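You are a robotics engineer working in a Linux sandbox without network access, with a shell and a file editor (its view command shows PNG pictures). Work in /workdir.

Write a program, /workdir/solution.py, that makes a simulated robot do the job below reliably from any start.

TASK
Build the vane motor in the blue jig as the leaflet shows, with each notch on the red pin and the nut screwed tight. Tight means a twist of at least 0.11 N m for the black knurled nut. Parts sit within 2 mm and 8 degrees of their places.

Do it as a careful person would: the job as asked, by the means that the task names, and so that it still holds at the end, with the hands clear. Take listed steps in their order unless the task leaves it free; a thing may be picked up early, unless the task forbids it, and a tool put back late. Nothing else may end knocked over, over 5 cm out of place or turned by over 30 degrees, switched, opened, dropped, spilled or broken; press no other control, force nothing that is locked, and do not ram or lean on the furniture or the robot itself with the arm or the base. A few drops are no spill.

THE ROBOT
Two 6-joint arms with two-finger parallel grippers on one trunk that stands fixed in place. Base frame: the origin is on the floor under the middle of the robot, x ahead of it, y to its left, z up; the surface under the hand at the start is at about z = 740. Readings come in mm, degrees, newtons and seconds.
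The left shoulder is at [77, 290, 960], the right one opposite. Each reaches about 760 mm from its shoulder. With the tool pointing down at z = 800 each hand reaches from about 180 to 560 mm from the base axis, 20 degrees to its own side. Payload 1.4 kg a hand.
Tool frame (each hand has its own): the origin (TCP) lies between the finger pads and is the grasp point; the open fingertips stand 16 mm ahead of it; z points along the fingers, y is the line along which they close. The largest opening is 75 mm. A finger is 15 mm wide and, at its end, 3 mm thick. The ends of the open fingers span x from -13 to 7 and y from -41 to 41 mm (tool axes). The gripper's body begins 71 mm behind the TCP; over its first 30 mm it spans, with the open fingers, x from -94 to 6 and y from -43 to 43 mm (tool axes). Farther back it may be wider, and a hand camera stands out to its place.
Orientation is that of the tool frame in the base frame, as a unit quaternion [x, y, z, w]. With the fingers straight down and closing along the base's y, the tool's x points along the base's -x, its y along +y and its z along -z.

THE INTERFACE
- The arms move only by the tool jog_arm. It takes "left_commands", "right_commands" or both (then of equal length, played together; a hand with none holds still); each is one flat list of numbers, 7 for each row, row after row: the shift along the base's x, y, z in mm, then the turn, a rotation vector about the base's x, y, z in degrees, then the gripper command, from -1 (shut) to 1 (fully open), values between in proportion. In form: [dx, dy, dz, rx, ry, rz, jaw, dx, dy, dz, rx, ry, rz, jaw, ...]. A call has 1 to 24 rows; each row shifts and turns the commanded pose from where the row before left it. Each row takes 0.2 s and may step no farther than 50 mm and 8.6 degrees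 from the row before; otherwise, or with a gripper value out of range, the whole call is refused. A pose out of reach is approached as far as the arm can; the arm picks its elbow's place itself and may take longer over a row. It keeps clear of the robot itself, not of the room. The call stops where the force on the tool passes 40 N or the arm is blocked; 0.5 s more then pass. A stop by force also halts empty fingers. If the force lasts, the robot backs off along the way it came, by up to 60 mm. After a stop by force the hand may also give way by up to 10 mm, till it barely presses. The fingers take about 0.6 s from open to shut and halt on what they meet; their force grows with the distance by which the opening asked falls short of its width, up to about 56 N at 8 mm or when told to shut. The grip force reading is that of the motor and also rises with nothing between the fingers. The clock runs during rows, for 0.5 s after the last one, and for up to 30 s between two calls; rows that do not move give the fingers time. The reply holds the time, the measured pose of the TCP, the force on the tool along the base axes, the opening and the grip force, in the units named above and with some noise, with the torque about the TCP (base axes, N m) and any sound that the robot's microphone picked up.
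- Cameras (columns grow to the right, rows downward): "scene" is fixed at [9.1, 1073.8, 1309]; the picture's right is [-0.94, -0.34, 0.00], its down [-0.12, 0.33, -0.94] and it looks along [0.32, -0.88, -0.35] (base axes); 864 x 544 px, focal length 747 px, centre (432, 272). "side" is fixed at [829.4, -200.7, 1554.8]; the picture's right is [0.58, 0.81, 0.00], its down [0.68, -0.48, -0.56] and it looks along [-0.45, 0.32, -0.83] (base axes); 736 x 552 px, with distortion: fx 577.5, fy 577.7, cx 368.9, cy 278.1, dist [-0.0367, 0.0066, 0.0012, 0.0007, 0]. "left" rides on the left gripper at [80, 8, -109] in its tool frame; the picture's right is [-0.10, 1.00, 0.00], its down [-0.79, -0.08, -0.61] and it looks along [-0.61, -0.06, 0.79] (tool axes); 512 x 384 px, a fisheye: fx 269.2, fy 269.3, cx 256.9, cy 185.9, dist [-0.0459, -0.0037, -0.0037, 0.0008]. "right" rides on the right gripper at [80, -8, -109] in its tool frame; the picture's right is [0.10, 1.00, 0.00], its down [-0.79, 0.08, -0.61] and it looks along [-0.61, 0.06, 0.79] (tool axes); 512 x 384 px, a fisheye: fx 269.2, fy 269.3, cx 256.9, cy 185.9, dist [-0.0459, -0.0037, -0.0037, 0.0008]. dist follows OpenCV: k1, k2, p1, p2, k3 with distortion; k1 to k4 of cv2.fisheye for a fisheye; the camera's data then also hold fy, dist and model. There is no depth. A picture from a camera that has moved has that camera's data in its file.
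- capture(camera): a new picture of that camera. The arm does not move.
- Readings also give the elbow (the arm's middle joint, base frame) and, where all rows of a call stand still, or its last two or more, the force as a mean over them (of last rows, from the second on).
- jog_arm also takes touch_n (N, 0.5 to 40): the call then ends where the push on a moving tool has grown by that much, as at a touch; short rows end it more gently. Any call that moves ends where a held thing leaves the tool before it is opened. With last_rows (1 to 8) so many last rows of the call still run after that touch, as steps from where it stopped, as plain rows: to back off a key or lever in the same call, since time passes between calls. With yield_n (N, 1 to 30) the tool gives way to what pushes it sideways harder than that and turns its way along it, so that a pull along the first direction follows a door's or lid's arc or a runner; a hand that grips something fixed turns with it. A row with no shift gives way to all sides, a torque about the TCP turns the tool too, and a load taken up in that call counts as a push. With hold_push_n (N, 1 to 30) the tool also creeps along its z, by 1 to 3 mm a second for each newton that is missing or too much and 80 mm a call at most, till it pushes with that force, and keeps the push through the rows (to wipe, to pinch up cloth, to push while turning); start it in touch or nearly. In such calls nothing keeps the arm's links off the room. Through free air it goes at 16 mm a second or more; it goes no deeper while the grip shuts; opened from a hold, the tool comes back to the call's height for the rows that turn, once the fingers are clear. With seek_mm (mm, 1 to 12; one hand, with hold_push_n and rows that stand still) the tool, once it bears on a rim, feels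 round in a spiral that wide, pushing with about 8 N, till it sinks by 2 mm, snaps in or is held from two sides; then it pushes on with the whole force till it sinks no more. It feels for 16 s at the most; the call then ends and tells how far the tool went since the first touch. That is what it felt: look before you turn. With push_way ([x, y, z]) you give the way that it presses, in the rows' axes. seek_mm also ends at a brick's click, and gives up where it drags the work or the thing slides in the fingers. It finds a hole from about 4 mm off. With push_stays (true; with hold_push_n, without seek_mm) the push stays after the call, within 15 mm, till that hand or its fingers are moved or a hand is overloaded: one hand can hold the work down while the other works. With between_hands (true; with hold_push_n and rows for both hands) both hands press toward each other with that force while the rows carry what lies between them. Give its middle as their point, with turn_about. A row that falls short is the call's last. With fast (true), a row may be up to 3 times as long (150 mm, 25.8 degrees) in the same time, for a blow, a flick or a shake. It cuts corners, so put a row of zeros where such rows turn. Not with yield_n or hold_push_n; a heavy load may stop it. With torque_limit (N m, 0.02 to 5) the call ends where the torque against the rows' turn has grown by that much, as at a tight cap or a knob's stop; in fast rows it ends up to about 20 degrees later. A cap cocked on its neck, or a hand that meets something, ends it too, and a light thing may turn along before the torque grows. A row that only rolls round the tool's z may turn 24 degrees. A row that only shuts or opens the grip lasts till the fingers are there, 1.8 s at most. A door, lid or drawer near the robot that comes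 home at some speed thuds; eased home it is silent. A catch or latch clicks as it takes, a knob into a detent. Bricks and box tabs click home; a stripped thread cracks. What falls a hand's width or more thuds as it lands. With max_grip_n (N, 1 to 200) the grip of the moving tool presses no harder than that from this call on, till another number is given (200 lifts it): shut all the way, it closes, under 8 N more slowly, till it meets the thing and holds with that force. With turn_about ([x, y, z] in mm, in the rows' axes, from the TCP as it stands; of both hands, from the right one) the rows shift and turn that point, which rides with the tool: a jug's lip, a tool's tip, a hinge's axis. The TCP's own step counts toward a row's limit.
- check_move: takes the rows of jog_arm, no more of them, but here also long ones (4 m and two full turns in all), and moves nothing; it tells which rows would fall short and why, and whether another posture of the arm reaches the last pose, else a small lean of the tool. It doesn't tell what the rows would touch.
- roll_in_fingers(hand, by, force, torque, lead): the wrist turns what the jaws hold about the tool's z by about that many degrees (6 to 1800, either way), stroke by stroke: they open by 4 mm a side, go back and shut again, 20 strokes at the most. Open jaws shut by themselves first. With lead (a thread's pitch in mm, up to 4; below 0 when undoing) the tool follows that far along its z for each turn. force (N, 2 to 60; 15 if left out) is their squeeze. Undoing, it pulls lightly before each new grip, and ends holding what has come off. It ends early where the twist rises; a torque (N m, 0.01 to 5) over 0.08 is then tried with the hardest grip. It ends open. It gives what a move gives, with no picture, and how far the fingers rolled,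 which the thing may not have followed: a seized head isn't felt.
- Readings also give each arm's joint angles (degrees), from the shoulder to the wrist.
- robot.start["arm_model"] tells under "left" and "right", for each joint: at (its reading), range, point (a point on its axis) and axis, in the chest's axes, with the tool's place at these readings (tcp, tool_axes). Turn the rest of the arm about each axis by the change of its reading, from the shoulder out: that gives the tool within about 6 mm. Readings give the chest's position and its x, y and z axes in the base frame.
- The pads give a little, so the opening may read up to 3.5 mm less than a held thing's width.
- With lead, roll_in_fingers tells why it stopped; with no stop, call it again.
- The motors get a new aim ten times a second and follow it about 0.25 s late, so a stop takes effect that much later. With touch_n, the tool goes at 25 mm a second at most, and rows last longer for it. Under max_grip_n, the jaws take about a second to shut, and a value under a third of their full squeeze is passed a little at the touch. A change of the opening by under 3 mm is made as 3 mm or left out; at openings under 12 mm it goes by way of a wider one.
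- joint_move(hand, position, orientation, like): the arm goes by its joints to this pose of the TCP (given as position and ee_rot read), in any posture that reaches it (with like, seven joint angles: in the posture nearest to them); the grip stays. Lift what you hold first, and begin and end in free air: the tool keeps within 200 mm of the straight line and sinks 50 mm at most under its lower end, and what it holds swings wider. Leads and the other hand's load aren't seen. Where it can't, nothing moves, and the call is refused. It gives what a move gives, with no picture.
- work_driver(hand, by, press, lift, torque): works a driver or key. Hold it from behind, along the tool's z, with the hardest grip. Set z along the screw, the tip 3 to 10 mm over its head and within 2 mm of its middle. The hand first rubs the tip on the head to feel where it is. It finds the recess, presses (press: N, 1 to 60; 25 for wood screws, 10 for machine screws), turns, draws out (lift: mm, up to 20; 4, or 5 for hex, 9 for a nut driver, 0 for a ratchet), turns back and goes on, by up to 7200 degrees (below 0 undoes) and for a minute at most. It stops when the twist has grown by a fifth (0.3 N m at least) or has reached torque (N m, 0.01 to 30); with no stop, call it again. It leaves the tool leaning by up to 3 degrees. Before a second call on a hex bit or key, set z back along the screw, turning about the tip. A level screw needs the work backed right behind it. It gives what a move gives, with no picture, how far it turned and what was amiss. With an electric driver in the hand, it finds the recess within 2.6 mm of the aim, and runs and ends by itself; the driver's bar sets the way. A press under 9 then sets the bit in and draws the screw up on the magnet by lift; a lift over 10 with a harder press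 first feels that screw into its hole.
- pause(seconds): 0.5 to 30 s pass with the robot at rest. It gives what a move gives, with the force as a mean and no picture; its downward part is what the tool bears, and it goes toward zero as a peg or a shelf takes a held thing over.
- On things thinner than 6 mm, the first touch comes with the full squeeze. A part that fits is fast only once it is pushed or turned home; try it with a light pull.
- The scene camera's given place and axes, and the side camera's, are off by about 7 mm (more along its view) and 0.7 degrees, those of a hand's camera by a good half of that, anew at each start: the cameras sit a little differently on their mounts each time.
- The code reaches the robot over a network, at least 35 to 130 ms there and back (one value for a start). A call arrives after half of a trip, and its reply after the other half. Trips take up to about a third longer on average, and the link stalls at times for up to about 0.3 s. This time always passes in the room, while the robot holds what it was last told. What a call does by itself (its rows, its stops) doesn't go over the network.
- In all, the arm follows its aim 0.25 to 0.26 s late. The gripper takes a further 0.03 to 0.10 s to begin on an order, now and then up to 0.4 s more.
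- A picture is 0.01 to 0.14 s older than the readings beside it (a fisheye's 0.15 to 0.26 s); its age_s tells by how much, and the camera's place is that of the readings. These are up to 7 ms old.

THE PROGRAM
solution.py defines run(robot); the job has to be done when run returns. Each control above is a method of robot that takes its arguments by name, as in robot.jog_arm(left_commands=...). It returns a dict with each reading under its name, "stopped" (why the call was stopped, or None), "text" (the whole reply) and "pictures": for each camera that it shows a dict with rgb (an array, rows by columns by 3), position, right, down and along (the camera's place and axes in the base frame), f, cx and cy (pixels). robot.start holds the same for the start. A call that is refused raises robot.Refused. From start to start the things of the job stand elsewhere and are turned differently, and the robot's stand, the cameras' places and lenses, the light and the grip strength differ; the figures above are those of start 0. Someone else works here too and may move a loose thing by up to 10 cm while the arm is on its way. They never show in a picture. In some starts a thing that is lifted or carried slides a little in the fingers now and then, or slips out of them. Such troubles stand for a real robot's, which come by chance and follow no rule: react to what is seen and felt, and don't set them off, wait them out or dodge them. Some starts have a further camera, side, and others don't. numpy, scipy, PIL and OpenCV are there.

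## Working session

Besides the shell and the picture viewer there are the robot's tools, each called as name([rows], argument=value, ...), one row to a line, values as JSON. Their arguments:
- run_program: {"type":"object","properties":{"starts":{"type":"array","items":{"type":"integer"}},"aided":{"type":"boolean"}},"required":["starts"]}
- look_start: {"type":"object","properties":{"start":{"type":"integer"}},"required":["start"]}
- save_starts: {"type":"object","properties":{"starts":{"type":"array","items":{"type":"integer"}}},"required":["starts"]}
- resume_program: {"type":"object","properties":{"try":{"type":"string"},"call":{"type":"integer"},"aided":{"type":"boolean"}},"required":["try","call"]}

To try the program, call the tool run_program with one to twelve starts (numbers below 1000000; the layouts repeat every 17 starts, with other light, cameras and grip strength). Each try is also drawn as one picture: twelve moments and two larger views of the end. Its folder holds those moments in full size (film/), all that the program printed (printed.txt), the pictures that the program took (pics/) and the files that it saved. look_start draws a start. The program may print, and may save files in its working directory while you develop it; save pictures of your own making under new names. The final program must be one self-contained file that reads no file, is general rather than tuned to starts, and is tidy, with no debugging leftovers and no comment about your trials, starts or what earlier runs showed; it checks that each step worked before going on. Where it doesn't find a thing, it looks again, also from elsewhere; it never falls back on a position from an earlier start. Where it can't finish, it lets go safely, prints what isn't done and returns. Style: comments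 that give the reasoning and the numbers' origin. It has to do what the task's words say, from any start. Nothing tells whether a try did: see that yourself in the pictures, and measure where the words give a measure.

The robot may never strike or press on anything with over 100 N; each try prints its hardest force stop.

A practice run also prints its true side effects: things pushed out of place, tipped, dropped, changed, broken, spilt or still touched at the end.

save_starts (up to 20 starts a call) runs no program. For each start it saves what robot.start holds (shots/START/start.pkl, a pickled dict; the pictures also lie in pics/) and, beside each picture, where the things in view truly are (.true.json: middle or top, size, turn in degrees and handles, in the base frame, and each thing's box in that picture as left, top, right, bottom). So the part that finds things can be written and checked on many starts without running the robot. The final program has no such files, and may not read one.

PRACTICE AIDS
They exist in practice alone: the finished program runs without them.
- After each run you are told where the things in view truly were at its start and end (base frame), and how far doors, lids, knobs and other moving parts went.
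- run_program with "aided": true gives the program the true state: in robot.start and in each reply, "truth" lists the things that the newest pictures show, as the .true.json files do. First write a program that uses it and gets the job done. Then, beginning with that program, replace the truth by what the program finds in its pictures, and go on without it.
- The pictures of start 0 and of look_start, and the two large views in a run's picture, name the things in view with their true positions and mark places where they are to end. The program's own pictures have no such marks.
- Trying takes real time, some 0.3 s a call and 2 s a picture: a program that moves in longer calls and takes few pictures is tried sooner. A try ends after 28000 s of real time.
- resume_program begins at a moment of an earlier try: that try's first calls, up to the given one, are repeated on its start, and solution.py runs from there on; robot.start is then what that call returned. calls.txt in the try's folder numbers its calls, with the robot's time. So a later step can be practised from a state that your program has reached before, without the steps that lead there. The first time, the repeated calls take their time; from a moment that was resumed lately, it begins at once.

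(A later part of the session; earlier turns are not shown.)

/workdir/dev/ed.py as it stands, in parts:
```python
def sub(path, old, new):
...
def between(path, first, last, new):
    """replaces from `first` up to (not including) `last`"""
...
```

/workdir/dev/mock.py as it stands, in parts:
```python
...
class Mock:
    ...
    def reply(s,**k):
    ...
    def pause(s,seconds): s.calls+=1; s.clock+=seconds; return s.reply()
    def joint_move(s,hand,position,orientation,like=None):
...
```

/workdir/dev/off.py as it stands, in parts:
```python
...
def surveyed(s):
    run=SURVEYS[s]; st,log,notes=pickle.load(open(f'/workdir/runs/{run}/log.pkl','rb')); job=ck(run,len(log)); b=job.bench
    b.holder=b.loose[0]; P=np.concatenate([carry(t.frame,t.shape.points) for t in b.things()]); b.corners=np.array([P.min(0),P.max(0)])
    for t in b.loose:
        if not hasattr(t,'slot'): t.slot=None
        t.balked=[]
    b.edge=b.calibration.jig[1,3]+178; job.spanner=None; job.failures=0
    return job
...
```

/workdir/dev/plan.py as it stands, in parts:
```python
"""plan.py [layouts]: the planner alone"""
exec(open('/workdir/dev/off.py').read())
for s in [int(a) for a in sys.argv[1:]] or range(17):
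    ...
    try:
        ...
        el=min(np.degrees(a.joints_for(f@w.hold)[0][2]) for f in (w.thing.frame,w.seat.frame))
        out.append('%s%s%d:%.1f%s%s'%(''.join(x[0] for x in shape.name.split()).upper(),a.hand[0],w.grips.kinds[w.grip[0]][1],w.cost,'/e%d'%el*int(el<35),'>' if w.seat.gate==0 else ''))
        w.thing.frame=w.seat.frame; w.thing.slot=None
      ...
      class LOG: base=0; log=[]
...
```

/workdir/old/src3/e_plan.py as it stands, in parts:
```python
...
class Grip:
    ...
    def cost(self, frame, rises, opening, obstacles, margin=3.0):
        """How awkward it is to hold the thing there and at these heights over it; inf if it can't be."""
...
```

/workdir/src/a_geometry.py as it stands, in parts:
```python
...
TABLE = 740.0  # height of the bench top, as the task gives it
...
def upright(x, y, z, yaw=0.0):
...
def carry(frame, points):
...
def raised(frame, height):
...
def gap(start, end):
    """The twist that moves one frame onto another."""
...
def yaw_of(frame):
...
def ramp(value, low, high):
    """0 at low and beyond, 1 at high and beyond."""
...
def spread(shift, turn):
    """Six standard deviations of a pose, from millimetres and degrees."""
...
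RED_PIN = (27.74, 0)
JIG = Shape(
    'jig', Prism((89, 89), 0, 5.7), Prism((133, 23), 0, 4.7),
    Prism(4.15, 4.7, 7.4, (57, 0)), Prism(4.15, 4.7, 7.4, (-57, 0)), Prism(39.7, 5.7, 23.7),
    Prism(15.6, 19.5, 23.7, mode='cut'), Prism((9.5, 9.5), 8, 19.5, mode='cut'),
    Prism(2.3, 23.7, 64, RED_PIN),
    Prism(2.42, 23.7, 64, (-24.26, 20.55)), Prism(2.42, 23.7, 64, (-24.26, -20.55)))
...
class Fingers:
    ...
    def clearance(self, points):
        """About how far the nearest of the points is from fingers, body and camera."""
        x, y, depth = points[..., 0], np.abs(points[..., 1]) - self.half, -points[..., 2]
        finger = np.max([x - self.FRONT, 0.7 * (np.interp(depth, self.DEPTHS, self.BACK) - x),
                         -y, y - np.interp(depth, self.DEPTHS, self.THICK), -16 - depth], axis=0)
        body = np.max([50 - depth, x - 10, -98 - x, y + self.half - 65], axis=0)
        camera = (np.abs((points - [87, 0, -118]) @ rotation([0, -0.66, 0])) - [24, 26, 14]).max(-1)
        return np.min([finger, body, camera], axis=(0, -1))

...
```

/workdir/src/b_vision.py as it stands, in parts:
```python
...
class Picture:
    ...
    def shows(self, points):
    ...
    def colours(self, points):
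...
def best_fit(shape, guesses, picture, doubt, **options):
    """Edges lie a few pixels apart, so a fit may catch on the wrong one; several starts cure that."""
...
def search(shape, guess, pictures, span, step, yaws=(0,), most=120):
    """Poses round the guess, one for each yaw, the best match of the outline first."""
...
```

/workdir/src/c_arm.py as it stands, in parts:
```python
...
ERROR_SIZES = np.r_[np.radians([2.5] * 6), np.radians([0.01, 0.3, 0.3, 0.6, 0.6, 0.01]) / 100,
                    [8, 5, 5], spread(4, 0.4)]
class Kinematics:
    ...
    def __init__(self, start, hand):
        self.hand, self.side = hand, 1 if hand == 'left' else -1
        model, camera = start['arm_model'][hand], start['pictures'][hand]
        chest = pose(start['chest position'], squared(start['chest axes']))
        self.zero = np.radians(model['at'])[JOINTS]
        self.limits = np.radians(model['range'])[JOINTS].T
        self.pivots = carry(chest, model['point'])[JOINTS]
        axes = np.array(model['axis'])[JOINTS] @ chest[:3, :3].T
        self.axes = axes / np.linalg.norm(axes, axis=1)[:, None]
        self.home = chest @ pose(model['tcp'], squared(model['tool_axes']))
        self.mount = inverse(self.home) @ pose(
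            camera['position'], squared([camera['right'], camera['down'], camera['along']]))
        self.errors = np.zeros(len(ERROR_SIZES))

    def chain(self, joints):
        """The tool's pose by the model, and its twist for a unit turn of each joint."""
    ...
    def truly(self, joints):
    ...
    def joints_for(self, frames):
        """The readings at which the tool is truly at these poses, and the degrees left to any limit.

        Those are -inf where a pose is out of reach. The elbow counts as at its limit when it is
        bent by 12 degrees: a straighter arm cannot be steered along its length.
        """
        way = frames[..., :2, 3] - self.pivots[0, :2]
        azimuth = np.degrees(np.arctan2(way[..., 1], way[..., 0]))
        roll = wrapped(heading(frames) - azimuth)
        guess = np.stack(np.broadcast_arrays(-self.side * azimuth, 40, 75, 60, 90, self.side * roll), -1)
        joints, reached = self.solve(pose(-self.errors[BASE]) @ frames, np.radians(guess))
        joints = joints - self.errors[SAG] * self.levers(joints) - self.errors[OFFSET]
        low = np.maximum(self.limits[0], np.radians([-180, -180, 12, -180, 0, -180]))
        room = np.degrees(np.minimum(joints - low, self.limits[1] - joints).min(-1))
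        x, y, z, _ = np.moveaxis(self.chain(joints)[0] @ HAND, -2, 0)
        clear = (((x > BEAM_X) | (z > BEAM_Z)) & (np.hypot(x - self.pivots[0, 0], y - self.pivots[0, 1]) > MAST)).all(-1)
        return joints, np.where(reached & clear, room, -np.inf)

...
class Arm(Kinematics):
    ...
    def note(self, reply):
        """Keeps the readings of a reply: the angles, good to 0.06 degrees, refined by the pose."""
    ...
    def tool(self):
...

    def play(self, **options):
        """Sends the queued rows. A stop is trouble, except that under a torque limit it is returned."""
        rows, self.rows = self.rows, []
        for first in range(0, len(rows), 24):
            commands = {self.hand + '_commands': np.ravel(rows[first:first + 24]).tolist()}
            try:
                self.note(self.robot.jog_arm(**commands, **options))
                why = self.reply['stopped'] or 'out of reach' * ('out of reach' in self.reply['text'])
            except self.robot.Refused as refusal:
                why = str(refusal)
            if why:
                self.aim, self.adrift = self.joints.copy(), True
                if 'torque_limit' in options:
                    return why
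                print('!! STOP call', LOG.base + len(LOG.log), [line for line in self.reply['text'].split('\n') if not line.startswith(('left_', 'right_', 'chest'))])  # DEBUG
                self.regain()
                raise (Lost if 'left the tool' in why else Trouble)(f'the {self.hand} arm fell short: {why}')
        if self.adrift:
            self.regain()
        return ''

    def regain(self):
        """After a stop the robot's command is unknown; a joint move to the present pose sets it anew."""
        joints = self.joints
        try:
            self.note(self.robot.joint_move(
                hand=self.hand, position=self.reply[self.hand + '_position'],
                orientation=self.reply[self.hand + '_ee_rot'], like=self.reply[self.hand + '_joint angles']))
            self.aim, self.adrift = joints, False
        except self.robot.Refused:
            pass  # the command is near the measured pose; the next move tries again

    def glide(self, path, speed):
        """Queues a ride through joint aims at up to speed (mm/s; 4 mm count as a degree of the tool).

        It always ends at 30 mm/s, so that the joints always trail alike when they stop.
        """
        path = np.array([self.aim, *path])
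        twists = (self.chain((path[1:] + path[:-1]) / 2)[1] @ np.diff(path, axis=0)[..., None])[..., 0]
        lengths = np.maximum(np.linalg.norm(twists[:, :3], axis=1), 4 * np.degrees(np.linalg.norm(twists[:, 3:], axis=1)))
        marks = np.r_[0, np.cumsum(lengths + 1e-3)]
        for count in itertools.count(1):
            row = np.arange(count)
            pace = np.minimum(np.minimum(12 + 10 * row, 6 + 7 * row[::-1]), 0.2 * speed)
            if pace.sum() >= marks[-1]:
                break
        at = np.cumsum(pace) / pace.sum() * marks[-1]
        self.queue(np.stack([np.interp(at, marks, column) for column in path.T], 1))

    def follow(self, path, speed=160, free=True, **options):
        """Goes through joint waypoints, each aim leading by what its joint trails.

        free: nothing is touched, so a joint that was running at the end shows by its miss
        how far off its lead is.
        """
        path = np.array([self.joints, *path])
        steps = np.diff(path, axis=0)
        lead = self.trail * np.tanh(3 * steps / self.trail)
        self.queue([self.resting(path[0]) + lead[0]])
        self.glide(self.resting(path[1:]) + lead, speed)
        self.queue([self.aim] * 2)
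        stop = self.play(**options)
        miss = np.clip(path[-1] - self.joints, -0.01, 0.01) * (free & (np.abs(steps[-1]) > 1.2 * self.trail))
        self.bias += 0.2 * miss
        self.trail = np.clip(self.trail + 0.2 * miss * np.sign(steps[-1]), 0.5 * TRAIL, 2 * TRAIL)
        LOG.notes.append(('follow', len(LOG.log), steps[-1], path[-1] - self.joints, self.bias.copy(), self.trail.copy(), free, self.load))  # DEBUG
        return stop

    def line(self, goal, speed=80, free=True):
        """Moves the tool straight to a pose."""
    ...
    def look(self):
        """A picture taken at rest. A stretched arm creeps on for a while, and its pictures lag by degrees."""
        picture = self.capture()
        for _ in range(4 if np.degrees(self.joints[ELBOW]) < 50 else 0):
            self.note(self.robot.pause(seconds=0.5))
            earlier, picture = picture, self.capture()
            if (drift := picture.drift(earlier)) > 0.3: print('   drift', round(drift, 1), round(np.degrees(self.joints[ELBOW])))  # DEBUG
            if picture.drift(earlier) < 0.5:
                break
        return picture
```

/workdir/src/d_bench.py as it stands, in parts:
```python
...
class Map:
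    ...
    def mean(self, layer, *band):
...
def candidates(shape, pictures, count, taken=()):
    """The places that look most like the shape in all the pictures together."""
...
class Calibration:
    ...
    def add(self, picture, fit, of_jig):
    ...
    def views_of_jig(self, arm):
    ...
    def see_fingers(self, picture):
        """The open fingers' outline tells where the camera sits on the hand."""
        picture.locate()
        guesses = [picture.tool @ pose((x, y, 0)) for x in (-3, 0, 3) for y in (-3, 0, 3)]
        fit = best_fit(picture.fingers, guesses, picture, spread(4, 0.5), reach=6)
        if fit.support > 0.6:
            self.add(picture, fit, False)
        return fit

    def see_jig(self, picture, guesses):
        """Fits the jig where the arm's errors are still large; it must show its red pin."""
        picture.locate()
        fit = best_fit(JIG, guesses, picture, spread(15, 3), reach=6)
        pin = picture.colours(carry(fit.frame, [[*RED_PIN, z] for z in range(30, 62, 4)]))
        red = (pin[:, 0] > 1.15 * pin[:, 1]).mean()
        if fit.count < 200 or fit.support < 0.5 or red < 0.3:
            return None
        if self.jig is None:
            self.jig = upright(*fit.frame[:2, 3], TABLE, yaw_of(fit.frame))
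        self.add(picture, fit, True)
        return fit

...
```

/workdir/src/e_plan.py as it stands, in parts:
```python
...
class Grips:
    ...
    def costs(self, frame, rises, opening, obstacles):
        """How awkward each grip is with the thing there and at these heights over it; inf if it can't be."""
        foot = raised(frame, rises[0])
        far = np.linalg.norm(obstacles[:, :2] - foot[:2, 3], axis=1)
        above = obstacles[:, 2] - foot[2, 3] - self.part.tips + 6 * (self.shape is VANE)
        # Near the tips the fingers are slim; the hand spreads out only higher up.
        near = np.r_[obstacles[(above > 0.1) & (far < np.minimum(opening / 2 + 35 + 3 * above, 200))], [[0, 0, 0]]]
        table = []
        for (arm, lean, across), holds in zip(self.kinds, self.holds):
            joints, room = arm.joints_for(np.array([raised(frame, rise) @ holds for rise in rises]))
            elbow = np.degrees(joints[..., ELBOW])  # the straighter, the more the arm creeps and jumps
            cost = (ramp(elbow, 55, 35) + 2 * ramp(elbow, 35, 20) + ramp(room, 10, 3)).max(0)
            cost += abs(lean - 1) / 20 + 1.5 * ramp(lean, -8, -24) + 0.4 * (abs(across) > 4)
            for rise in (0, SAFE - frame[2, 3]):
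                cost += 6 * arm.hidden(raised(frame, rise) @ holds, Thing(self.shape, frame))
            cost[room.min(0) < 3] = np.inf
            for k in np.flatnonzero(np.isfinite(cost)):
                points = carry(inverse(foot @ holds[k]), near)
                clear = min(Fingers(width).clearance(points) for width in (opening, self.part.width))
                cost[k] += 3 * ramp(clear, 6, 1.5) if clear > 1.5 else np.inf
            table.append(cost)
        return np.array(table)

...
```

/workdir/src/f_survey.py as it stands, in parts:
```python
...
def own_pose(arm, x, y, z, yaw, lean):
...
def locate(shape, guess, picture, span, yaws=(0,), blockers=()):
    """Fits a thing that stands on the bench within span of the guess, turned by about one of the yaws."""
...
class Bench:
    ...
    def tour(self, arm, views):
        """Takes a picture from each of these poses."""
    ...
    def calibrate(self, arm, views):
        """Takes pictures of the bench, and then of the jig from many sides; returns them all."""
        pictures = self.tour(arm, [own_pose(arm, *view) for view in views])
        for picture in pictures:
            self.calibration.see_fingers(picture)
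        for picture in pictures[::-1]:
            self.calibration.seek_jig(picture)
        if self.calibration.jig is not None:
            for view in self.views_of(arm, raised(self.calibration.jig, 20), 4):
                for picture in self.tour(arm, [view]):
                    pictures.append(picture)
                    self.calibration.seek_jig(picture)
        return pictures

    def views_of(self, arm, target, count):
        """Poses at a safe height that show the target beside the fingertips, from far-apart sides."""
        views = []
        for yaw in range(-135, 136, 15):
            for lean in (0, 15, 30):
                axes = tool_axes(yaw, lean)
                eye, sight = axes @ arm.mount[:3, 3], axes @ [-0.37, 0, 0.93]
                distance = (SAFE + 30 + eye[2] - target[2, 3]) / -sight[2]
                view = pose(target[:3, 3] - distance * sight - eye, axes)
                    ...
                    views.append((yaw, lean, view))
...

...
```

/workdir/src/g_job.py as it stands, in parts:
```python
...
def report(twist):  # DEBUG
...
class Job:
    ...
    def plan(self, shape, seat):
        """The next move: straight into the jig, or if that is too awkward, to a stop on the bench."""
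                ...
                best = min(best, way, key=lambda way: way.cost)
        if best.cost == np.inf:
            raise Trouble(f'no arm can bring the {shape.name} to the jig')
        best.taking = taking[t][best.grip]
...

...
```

View /workdir/pics/f.png

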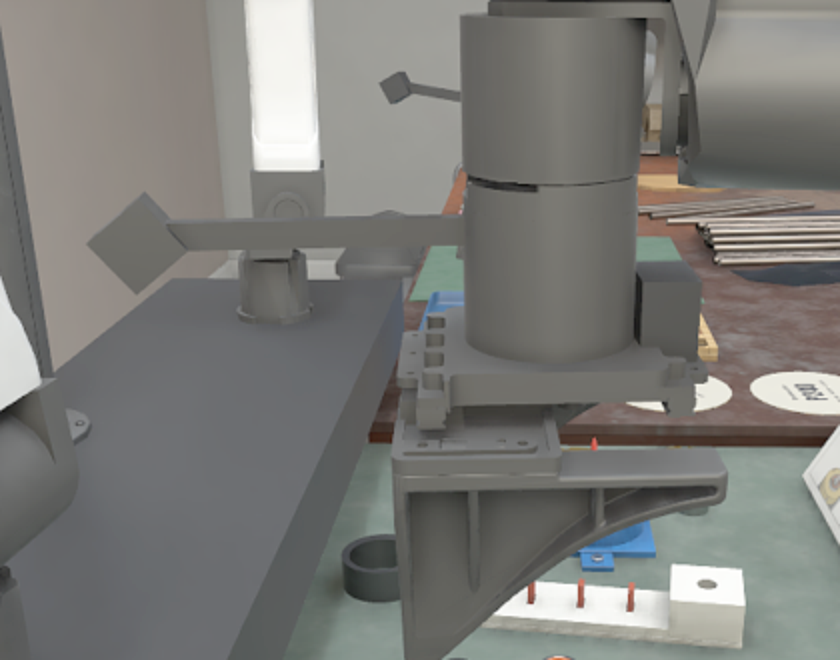

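```bash
cd /workdir && cat > /tmp/e6.py <<'E'
exec(open('/workdir/dev/ed.py').read())
sub('a','''        """About how far the nearest of the points is from fingers, body and camera."""''','''        """About how far the nearest of the points is from fingers, body, camera and its rod."""''')
sub('a','''        return np.min([finger, body, camera], axis=(0, -1))''','''        rod = np.max([110 - depth, x - 105, -x, y + self.half - 22], axis=0)
        return np.min([finger, body, camera, rod], axis=(0, -1))''')
sub('e','''                cost[k] += 3 * ramp(clear, 6, 1.5) if clear > 1.5 else np.inf
''','''                x, y, z = points.T
                in_sight = (x > 30) & (np.abs(y) < 20) & (16 - z > 1.56 * (x - 15))  # between camera and tips
                cost[k] += 3 * ramp(clear, 6, 1.5) + 4 * ramp(in_sight.sum(), 20, 80) if clear > 1.5 else np.inf
''')
sub('c','''        Those are -inf where a pose is out of reach. The elbow counts as at its limit when it is
        bent by 12 degrees: a straighter arm cannot be steered along its length.
''','''        Those are -inf where a pose is out of reach.
''')
sub('c','''[-180, -180, 12, -180, 0, -180]''','''[-180, -180, self.bend, -180, 0, -180]''')
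sub('c','''        self.errors = np.zeros(len(ERROR_SIZES))
''','''        self.errors = np.zeros(len(ERROR_SIZES))
        self.bend = 29  # the least for the elbow: a straighter arm creeps, and reads forces that are not there
''')
between('c','    def play(self, **options):','    def regain(self):','''    def order(self, control, **arguments):
        """Calls one of the robot's controls; returns why it fell short, if it did."""
        try:
            self.note(control(**arguments))
            why = self.reply['stopped'] or 'out of reach' * ('out of reach' in self.reply['text'])
        except self.robot.Refused as refusal:
            why = str(refusal)
        if why:
            if 'torque' not in why: print('!! STOP call', LOG.base + len(LOG.log), why[:70], [line[:150] for line in self.reply['text'].split('\\n') if 'out of reach' in line])  # DEBUG
            self.aim, self.adrift = self.joints.copy(), True
        return why

    def play(self, **options):
        """Sends the queued rows. A stop is trouble, except that under a torque limit it is returned."""
        rows, self.rows, why = self.rows, [], ''
        while rows and not why:
            commands = {self.hand + '_commands': np.ravel(rows[:24]).tolist()}
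            rows, why = rows[24:], self.order(self.robot.jog_arm, **commands, **options)
        if why and 'torque_limit' in options:
            return why
        if self.adrift:
            self.regain()
        if why:
            raise (Lost if 'left the tool' in why else Trouble)(f'the {self.hand} arm fell short: {why}')
        return ''

''')
between('c','''        joints = self.joints
        try:
            self.note(self.robot.joint_move(''','    def glide(','''        self.aim, self.adrift = self.joints.copy(), False
        self.order(self.robot.joint_move, hand=self.hand, position=self.reply[self.hand + '_position'],
                   orientation=self.reply[self.hand + '_ee_rot'], like=self.reply[self.hand + '_joint angles'])

''')
sub('c','''        miss = np.clip(path[-1] - self.joints''','''        if free and np.linalg.norm(gap(self.truly(path[-1]), self.tool())[:3]) > 12:  # far more than friction explains
            print('!! adrift', LOG.base + len(LOG.log), report(gap(self.truly(path[-1]), self.tool())), np.degrees(self.joints).round())  # DEBUG
            return self.regain()
        miss = np.clip(path[-1] - self.joints''')
sub('c','''            self.note(self.robot.pause(seconds=0.5))
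''','''            if self.order(self.robot.pause, seconds=0.5):
                self.regain()
''')
sub('g','''        if best.cost == np.inf:
''','''        if best.cost == np.inf and self.arms[0].bend > 15:
            for arm in self.arms:  # better a shaky arm than none
                arm.bend -= 7
            return self.plan(shape, seat)
        if best.cost == np.inf:
''')
between('d','    def see_jig(self, picture, guesses):',None,'''    def find_jig(self, picture):
        """Looks for the jig anywhere in a picture. It has a support over 0.8, its drawing on the leaflet 0.5."""
        picture.locate()
        for _, place in candidates(JIG, [picture], 2):
            found = search(JIG, place, [picture], 15, 2.5, range(0, 180, 5))[:2]
            fit = best_fit(JIG, [frame @ upright(0, 0, 0, yaw) for frame in found for yaw in (0, 180)],
                           picture, spread(15, 3), reach=6)
            pin = picture.colours(carry(fit.frame, [[*RED_PIN, z] for z in range(30, 62, 4)]))
            if fit.count > 200 and fit.support > 0.7 and (pin[:, 0] > 1.15 * pin[:, 1]).mean() > 0.6:
                return upright(*fit.frame[:2, 3], TABLE, yaw_of(fit.frame))
        return None

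    def see_jig(self, picture):
        """Fits the jig near its known place; an arm's first picture may have it 50 mm off."""
        picture.locate()
        if picture.shows(carry(self.jig, JIG.points)).mean() > 0.5:
            span, yaws = (14, (0,)) if self.views_of_jig(picture.arm) else (50, (-5, 0, 5))
            fit = best_fit(JIG, search(JIG, self.jig, [picture], span, 2.5, yaws)[:2], picture, spread(15, 3), reach=6)
            print('   cal', picture.arm.hand, fit.count, round(fit.support, 2), report(gap(self.jig, fit.frame)))  # DEBUG
            if fit.count > 200 and fit.support > 0.6:
                self.add(picture, fit, True)


''')
sub('d','''            self.add(picture, fit, False)
        return fit
''','''            self.add(picture, fit, False)
''')
between('f','''        pictures = self.tour(arm, [own_pose(arm, *view) for view in views])''','    def views_of(','''        calibration, pictures = self.calibration, self.tour(arm, [own_pose(arm, *view) for view in views])[::-1]
        for picture in pictures:
            calibration.see_fingers(picture)
        for picture in pictures:
            if calibration.jig is None:
                calibration.jig = calibration.find_jig(picture)
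        if calibration.jig is None:
            return pictures
        for picture in pictures:
            calibration.see_jig(picture)
        for view in self.views_of(arm, raised(calibration.jig, 20), 4):
            for picture in self.tour(arm, [view]):
                pictures.append(picture)
                calibration.see_jig(picture)
        return pictures

''')
s=open('/workdir/dev/off.py').read()
s=s.replace("    b.edge=b.cal","    for a in job.arms: a.bend=29\n    b.edge=b.cal")
open('/workdir/dev/off.py','w').write(s)
s=open('/workdir/dev/plan.py').read().replace("'>' if","'!'*(a.bend<29)+('>' if").replace("else ''))","else '')))")
open('/workdir/dev/plan.py','w').write(s)
E
python3 /tmp/e6.py; export OMP_NUM_THREADS=1 OPENBLAS_NUM_THREADS=1; (python3 dev/plan.py 0 1 2 3 4 5 6 7 8 > /tmp/p1 2>&1 &  python3 dev/plan.py 9 10 11 12 13 14 15 16 > /tmp/p2 2>&1; wait); cat /tmp/p1 /tmp/p2
```

```text
0 Bl0:0.1 LPl0:0.1 Rl0:0.1 Cl0:0.1 Vl0:2.4 Vl8:2.6 Vr36:5.1 Vr36:5.2 UPl0:3.2> UPl0:0.1 Br0:3.2> Bl0:0.1 Nr30:3.4 sweep 200 l8 31s
1 Bl0:0.1 LPl0:0.1 Rr24:5.4> Rl0:0.1 Cl8:0.9 Vl8:1.9 Vl16:3.1 Vr36:5.5 Vr16:6.0> Vl0:1.3 UPl24:2.3 Br0:3.2> Bl0:0.1 Nl0:0.1 sweep 200 l8 27s
2 Br8:1.3 LPr24:2.3 Rr0:1.2 Cl30:6.9> Cr0:1.0 Vr0:1.4 Vr16:3.1 Vr16:3.2 Vr24:4.3 UPl30:6.6> UPr0:0.1 Br30:2.9 Nr0:0.1 sweep 200 r8 18s
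3 Br8:1.1 LPl0:0.6 Rr0:1.0 Cr8:1.5 Vr16:2.9 Vr16:3.0 Vr30:4.1 Vr24:4.3 UPl0:0.2 Bl0:1.7 Nl0:0.1 sweep 200 l8 12s
4 Bl0:0.4 LPl0:0.1 Rl0:0.1 Cl-24:11.3> Cl0:0.1 Vl0:0.9 Vl0:0.9 Vr-8:2.4 Vr16:2.9 UPl0:0.1 Bl0:0.1 Nl0:0.1 sweep 200 l0 18s
5 Bl0:0.1 LPl0:0.1 Rr16:1.9 Cl0:0.1 Vl0:0.9 Vl0:1.3 Vl0:1.7 Vl24:4.3 UPr0:3.2> UPl0:0.1 Bl0:0.1 Nr0:1.3 sweep 200 l0 18s
6 Bl30:3.1 LPl0:0.1 Rr0:3.2> Rl0:0.1 Cl0:0.1 Vl8:2.2 Vl16:2.8 Vl0:3.1 Vr30:4.4 UPl24:5.4> UPl0:0.1 Bl30:3.3 Nl-8:0.9 sweep 200 l8 19s
7 Bl0:0.3 LPl0:0.1 Rl0:0.1 Cl0:0.1 Vl0:2.1 Vl8:2.2 Vr30:4.1 Vr30:4.4 UPl16:4.7 Bl0:0.1 Nr30:2.9 sweep 200 l0 22s
8 Bl0:0.1 LPl0:0.1 Rl0:0.1 Cl0:0.5 Vl0:1.0 Vl0:1.1 Vl0:1.5 Vr30:4.4 UPl0:3.2> UPl0:0.1 Br30:2.9 Nl0:0.1 sweep 200 l0 17s
9 Br8:1.1 LPl0:0.1 Rl0:0.1 Cl0:3.2> Cl0:0.1 Vl0:0.9 Vl0:0.9 Vl0:2.3 Vr24:4.3 UPl16:1.9 Bl-16:3.2 Nl-8:0.9 sweep 200 l0 19s
10 Bl36:3.6 LPl-8:1.9 Rr24:2.6 Cl0:5.2> Cr-8:2.1 Vr-8:2.1 Vl24:4.3 Vl24:5.4 Vl24:5.7 UPl0:6.5> UPr-8:1.5 Br24:2.7 Nr-8:1.5 sweep 132 l30 21s
11 Br8:1.0 LPl0:0.1 Rr0:0.8 Cr8:1.2 Vr8:2.5 Vr16:2.8 Vl16:3.3 Vl24:4.3 UPl0:0.1 Bl-8:2.0 Nr0:0.1 sweep 200 r8 12s
12 Bl0:0.1 LPl0:0.1 Rr0:3.2> Rl0:0.1 Cl24:5.9> Cl0:0.2 Vl0:1.3 Vl8:2.8 Vl16:3.1 Vl24:4.3 UPl0:0.6 Bl0:0.1 Nl36:4.1 sweep 200 l8 17s
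13 Bl0:0.1 LPl0:0.1 Rl0:0.1 Cl0:0.1 Vl0:0.9 Vl0:0.9 Vl8:1.7 Vl24:4.3 UPl8:0.7 Bl8:1.4 Nl16:1.5 sweep 200 l0 12s
14 Bl8:0.7 LPl0:0.1 Rl0:0.1 Cl0:0.1 Vl8:2.2 Vl16:3.1 Vl24:4.3 Vl24:6.9 UPl0:0.1 Bl24:2.3 Nr0:4.0> Nl0:0.1 sweep 200 l8 26s
15 Bl0:0.1 LPl0:0.1 Rl24:2.6 Cl0:0.1 Vl8:1.7 Vl0:2.2 Vl16:2.8 Vr30:4.4 UPl0:0.1 Bl24:2.8 Nr30:3.0 sweep 200 l0 13s
16 Bl0:0.1 LPl0:0.1 Rl8:1.1 Cl8:0.7 Vl0:0.9 Vl0:0.9 Vl0:1.3 Vl30:4.1 UPl0:0.1 Bl-8:0.9 Nl0:0.1 sweep 200 l0 12s
```

```bash
cd /workdir && ls && wc -l src/*.py && cat build.py && cat src/a_geometry.py
```

```text
build.py
crops.py
dev
lay.py
mont.py
old
pics
runs
shots
solution.py
src
src_bak6
src_bak7
src_bak8
src_bak9
start0
   317 src/a_geometry.py
   192 src/b_vision.py
   328 src/c_arm.py
   171 src/d_bench.py
   130 src/e_plan.py
   265 src/f_survey.py
   503 src/g_job.py
  1906 total
"""build.py [final | RUN CALL] [extra=file]: joins src/*.py into solution.py"""
import sys,glob,base64,zlib,re
args=[a for a in sys.argv[1:] if '=' not in a]; extra=[a.split('=')[1] for a in sys.argv[1:] if a.startswith('extra=')]
s=''.join(open(f).read() for f in sorted(glob.glob('src/*.py')))
if args==['final']:
    s=''.join(l for l in s.splitlines(True) if not l.rstrip().endswith('# DEBUG')).replace(' if not RESUME else resumed(robot)','')
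    s=re.sub(r'\n{4,}','\n\n\n',s)
else:
    s=s.replace('print(','_say(').replace("_say(f'Not done","_tell(f'Not done")
    s+='\nRESUME=%r\n'%((int(args[1]),base64.b64encode(zlib.compress(open(f'runs/{args[0]}/ck_{args[1]}.pkl','rb').read()))) if args else None,)
    s+="_F=[]\ndef _say(*a,**k):\n    if not _F: _F.append(open('trace.txt','w'))\n    print(*a,file=_F[0],flush=True,**k)\ndef _tell(*a): _say(*a); print(*a)\n"
    s+=''.join(open(f).read().replace('print(','_say(') for f in extra)+open('dev/wrap.py').read()
open('solution.py','w').write(s); compile(s,'solution.py','exec')
"""Builds the vane motor in the blue jig, part by part, as the leaflet shows.

The arms are soft and their readings are degrees off, while the parts fit
within half a millimetre. So every thing is located by fitting the edges of its
model to the hand cameras' pictures, each arm is calibrated on the fixed jig,
and the last tenths of a millimetre are left to light contact.

Lengths are in mm. Poses are 4 x 4 matrices. Angles are in radians, except for
yaws, leans and the constants, which are in degrees.
"""
import itertools

import cv2
import numpy as np
from scipy.spatial.transform import Rotation

TABLE = 740.0  # height of the bench top, as the task gives it
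UP = np.array([0.0, 0.0, 1.0])


class Trouble(Exception):
    """A step did not work; the text says what was seen or felt."""


class Lost(Trouble):
    """The thing is neither in the fingers nor where it was."""


# ---------------------------------------------------------------- poses
# Most of these also take whole arrays of poses, so that many grips can be judged at once.

CROSS = np.cross(np.eye(3)[:, None], np.eye(3))


def skew(vector):
    return np.einsum('ijk,...j->...ik', CROSS, vector)


def rotation(vector):
    turn, angle = skew(vector), np.linalg.norm(vector, axis=-1)[..., None, None] / np.pi
    return np.eye(3) + np.sinc(angle) * turn + np.sinc(angle / 2) ** 2 / 2 * turn @ turn


def rotation_vector(matrix):
    sine = np.einsum('ijk,...kj->...i', CROSS, matrix) / 2
    angle = np.arctan2(np.linalg.norm(sine, axis=-1), (np.einsum('...ii', matrix) - 1) / 2)
    return sine / np.sinc(angle / np.pi)[..., None]


def squared(axes):
    """The rotation whose columns are nearest to three rounded axes."""
    left, _, right = np.linalg.svd(np.transpose(axes))
    return left @ right


def pose(position=(0, 0, 0), axes=np.eye(3)):
    result = np.zeros(np.broadcast_shapes(np.shape(position)[:-1], axes.shape[:-2]) + (4, 4))
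    result[..., :3, :3], result[..., :3, 3], result[..., 3, 3] = axes, position, 1
    return result


def upright(x, y, z, yaw=0.0):
    return pose((x, y, z), rotation(UP * np.radians(yaw)))


def inverse(frame):
    return np.linalg.inv(frame)


def carry(frame, points):
    return np.asarray(points) @ frame[:3, :3].T + frame[:3, 3]


def moved(frame, twist):
    """The frame shifted by twist[:3] and turned about its origin by twist[3:]."""
    return pose(frame[..., :3, 3] + twist[..., :3], rotation(twist[..., 3:]) @ frame[..., :3, :3])


def raised(frame, height):
    return pose(UP * height) @ frame


def gap(start, end):
    """The twist that moves one frame onto another."""
    turn = end[..., :3, :3] @ start[..., :3, :3].swapaxes(-1, -2)
    return np.concatenate([end[..., :3, 3] - start[..., :3, 3], rotation_vector(turn)], -1)


def lever(offset):
    """Turns a twist about one point into the twist about a point that lies at this offset."""
    result = np.eye(6)
    result[:3, 3:] = -skew(offset)
    return result


def yaw_of(frame):
    return np.degrees(np.arctan2(frame[..., 1, 0] - frame[..., 0, 1], frame[..., 0, 0] + frame[..., 1, 1]))


def tilt_of(frame):
    return np.degrees(np.arccos(np.clip(frame[2, 2], -1, 1)))


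def wrapped(degrees, period=360):
    return (degrees + period / 2) % period - period / 2


def ramp(value, low, high):
    """0 at low and beyond, 1 at high and beyond."""
    return np.clip((value - low) / (high - low), 0, 1)


def apart(first, second):
    """Level distance between two frames."""
    return np.linalg.norm(first[:2, 3] - second[:2, 3])


def tool_axes(yaw, lean):
    """Fingers down with their wide side toward yaw, the tips swung forward by lean."""
    return rotation(UP * np.radians(yaw)) @ rotation([0, np.pi - np.radians(lean), 0])


def heading(tool):
    """The yaw that tool_axes was given."""
    return yaw_of(tool * [-1, 1, -1, 1])


def spread(shift, turn):
    """Six standard deviations of a pose, from millimetres and degrees."""
    return np.r_[np.ones(3) * shift, np.ones(3) * np.radians(turn)]


# ---------------------------------------------------------------- models of the things

SPACING = 1.6  # between samples on an edge: 3 pixels at the fingertips


class Prism:
    """An upright column, round (size is a radius) or square-cornered (two sides)."""

    def __init__(self, size, foot, top, at=(0, 0), mode='add'):
        self.round = np.isscalar(size)
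        self.half = size if self.round else np.array(size) / 2
        self.foot, self.top, self.at, self.mode = foot, top, np.array(at, float), mode

    def holds(self, points):
        x, y, z = points[:, 0] - self.at[0], points[:, 1] - self.at[1], points[:, 2]
        if self.round:
            within = x * x + y * y < self.half ** 2
        else:
            within = (np.abs(x) < self.half[0]) & (np.abs(y) < self.half[1])
        return within & (z > self.foot) & (z < self.top)

    def levels(self):
        """Heights at which upright edges are sampled; too short ones are left out."""
        count = int((self.top - self.foot) / SPACING)
        return np.linspace(self.foot, self.top, count + 2)[1:-1] if count > 2 else []

    def edges(self):
        """Rows of a point and the normals of the two faces that meet in it."""
        if self.round:
            angles = np.linspace(0, 2 * np.pi, int(2 * np.pi * self.half / SPACING) + 4, False)
            rim = [(self.half * n, n) for n in np.c_[np.cos(angles), np.sin(angles)]]
        else:
            rim = [(self.half * (side * n + along * n[::-1]), side * n)
                   for n in np.eye(2) for side in (1, -1)
                   for along in np.linspace(-1, 1, int(2 * self.half @ n[::-1] / SPACING) + 3)[1:-1]]
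        rows = [[*(xy + self.at), z, *n, 0, *UP] for z in (self.foot, self.top) for xy, n in rim]
        if not self.round:
            rows += [[*(self.half * [x, y] + self.at), z, 1, 0, 0, 0, 1, 0]
                     for x in (1, -1) for y in (1, -1) for z in self.levels()]
        return np.array(rows)


class Shape:
    """A thing made of prisms, with its foot at z = 0 and any notch toward +x."""

    def __init__(self, name, *prisms):
        self.name, self.prisms = name, prisms
        rows = [prism.edges() for prism in prisms]
        source = np.repeat(np.arange(len(rows)), [len(row) for row in rows])
        points, first, second = np.split(np.concatenate(rows), 3, axis=1)
        self.low, self.high = points.min(0) - 0.1, points.max(0) + 0.1
        # A real edge has matter in one or three of the four quarters round it.
        quarters = sum(self.holds(points + 0.05 * (a * first + b * second)).astype(int)
                       for a in (1, -1) for b in (1, -1))
        painted = np.array([p.mode == 'paint' for p in prisms])[source] & (quarters == 2)
        real = (quarters % 2 == 1) | (painted & ~self.holds(points + 0.05 * UP))
        real &= (points[:, 2] > 0) | (name != 'holder')  # its white foot is lost in its own shadow
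        self.points, self.tangents = points[real], np.cross(second, first)[real]
        self.source = source[real]
        self.radius = np.linalg.norm(self.points[:, :2], axis=1).max()
        # The outline is what shows from straight above, and so from most sides.
        self.outline = (self.tangents[:, 2] == 0) & (self.points[:, 2] > 1)
        for way in ([0.1, 0, 1], [-0.1, 0, 1], [0, 0.1, 1], [0, -0.1, 1]):
            self.outline &= ~self.hides(self.points, 1e4 * np.array(way))

    def holds(self, points):
        result = ((points > self.low) & (points < self.high)).all(-1)
        near, solid = points[result], np.zeros(result.sum(), bool)
        for prism in self.prisms:
            if prism.mode != 'paint':
                solid[prism.holds(near)] = prism.mode == 'add'
        result[result] = solid
        return result

    def covers(self, points, margin=0.0):
        """Which points lie under or over the shape, or within the margin of that."""
        xy, result = points[..., :2], False
        for prism in self.prisms:
            if prism.mode == 'add' and prism.round:
                result |= np.linalg.norm(xy - prism.at, axis=-1) < prism.half + margin
            elif prism.mode == 'add':
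                result |= (np.abs(xy - prism.at) < prism.half + margin).all(-1)
        return result

    def hides(self, points, eye):
        """Which points (in this shape's frame) it hides from the eye."""
        rays = eye - points
        rays /= np.linalg.norm(rays, axis=1)[:, None]
        steps = np.r_[0.3, 1, np.arange(2, 110, 1.7)]
        return self.holds(points[:, None] + rays[:, None] * steps[:, None]).any(1)

    def seen_from(self, eye):
        """Points, tangents and prism numbers of the edges and silhouettes in view."""
        rows = [np.c_[self.points, self.tangents, self.source]]
        for number, prism in enumerate(self.prisms):
            if prism.round and prism.mode == 'add':
                way = eye[:2] - prism.at
                opening = np.arccos(min(1, prism.half / np.linalg.norm(way)))
                for angle in np.arctan2(way[1], way[0]) + np.array([opening, -opening]):
                    xy = prism.at + prism.half * np.array([np.cos(angle), np.sin(angle)])
                    rows += [[[*xy, z, *UP, number]] for z in prism.levels()]
        rows = np.concatenate(rows)
        rows = rows[~self.hides(rows[:, :3], eye)]
        return rows[:, :3], rows[:, 3:6], rows[:, 6]


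# The sizes were measured by fitting these models to pictures from many sides.
RED_PIN = (27.74, 0)
JIG = Shape(
    'jig', Prism((89, 89), 0, 5.7), Prism((133, 23), 0, 4.7),
    Prism(4.15, 4.7, 7.4, (57, 0)), Prism(4.15, 4.7, 7.4, (-57, 0)), Prism(39.7, 5.7, 23.7),
    Prism(15.6, 19.5, 23.7, mode='cut'), Prism((9.5, 9.5), 8, 19.5, mode='cut'),
    Prism(2.3, 23.7, 64, RED_PIN),
    Prism(2.42, 23.7, 64, (-24.26, 20.55)), Prism(2.42, 23.7, 64, (-24.26, -20.55)))
BEARING = Shape('bearing', Prism(14, 0, 8), Prism(6.5, 0, 8, mode='cut'),
                Prism(11.8, 0, 8, mode='paint'), Prism(8.4, 0, 8, mode='paint'))
LOWER_PLATE = Shape('lower plate', Prism(29, 0, 10), Prism(7, 0, 10, mode='cut'),
                    Prism((8, 6.1), 0, 10, (28.6, 0), 'cut'))
UPPER_PLATE = Shape('upper plate', *LOWER_PLATE.prisms, Prism(15.6, 6, 10, mode='cut'))
CYLINDER = Shape('cylinder', Prism(29, 0, 24), Prism(22.4, 0, 24, (-2, 0), 'cut'),
                 Prism((8, 6.1), 0, 24, (28.6, 0), 'cut'))
ROTOR = Shape(
    'rotor', Prism(19.7, 26.2, 49.5),
    *(Prism((14, 4.8), 26.2, 49.5, (x, 0), 'cut') for x in (16.2, -16.2)),
    *(Prism((4.8, 14), 26.2, 49.5, (0, y), 'cut') for y in (16.2, -16.2)),
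    Prism(5.9, 49.5, 62.5), Prism(3.8, 62.5, 76), Prism(5.9, 12, 26.2), Prism((8, 8), 0, 12))
VANE = Shape('vane', Prism((10, 4), 0, 23))
NUT = Shape('nut', Prism(13.4, 5.5, 16), Prism(11.1, 0, 5.5), Prism(3.7, 0, 16, mode='cut'))
HOLDER = Shape('holder', Prism((192, 48), 0, 10.7), Prism((48, 48), 0, 32.7, (72, 0)),
               Prism(6.5, 10, 32.7, (72, 0), 'cut'))
NOTCHED, NOTCH, POCKET = (LOWER_PLATE, UPPER_PLATE, CYLINDER), 2, 3  # and the numbers of those prisms
VANE_SLOTS = (-80, -46, -12, 22)  # along the holder; each vane stands across it, 4 mm over its foot


class Thing:
    """A shape and where it is believed to be; for a vane in the holder, also its slot."""

    def __init__(self, shape, frame, slot=None):
        self.shape, self.frame, self.slot = shape, frame, slot
        self.balked = []  # the headings of grips that have failed on it


TIPS = np.array([[7, 0, 16], [-6, 0, 16]])  # the ends of the fingertips' edge, in the tool frame


class Fingers:
    """The gripper at one opening, in the tool frame, as measured in its own pictures."""

    DEPTHS = [-16, 0, 8, 12, 20, 35, 52]                 # behind the TCP
    THICK = [2.8, 5.6, 6.9, 7.7, 11.05, 17.2, 24.5]
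    BACK = [-6, -21, -29, -33, -41, -60, -96]            # the wide side's edge
    FRONT = 7                                            # the flat side, toward the camera

    def __init__(self, opening):
        self.half = opening / 2

    def corners(self, side):
        return np.array([[x, side * (self.half + y), -depth]
                         for depth, thick, back in zip(self.DEPTHS, self.THICK, self.BACK)
                         for x, y in ((self.FRONT, 0), (self.FRONT, thick), (back, 0))])

    def clearance(self, points):
        """About how far the nearest of the points is from fingers, body, camera and its rod."""
        x, y, depth = points[..., 0], np.abs(points[..., 1]) - self.half, -points[..., 2]
        finger = np.max([x - self.FRONT, 0.7 * (np.interp(depth, self.DEPTHS, self.BACK) - x),
                         -y, y - np.interp(depth, self.DEPTHS, self.THICK), -16 - depth], axis=0)
        body = np.max([50 - depth, x - 10, -98 - x, y + self.half - 65], axis=0)
        camera = (np.abs((points - [87, 0, -118]) @ rotation([0, -0.66, 0])) - [24, 26, 14]).max(-1)
        rod = np.max([110 - depth, x - 105, -x, y + self.half - 22], axis=0)
        return np.min([finger, body, camera, rod], axis=(0, -1))

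    def seen_from(self, eye):
        """The silhouettes: the flat side's outer edge, the inner face's far edge, the tip."""
        rows = []
        for side in (1, -1):
            outer = np.arange(-14.5, 42, 1.5)
            outer = np.c_[0 * outer + self.FRONT,
                          side * (self.half + np.interp(outer, self.DEPTHS, self.THICK)), -outer]
            inner = np.linspace([-12, side * (self.half + 0.7), 11], [-40, side * (self.half + 0.7), -30], 25)
            tip = np.linspace([7, side * (self.half + 1.2), 16], [7, side * (self.half + 1.8), 16], 8)
            rows += [np.c_[line, np.gradient(line, axis=0)] for line in (outer, inner, tip)]
        rows = np.concatenate(rows)
        return rows[:, :3], rows[:, 3:] / np.linalg.norm(rows[:, 3:], axis=1)[:, None], 0 * rows[:, 0]
```

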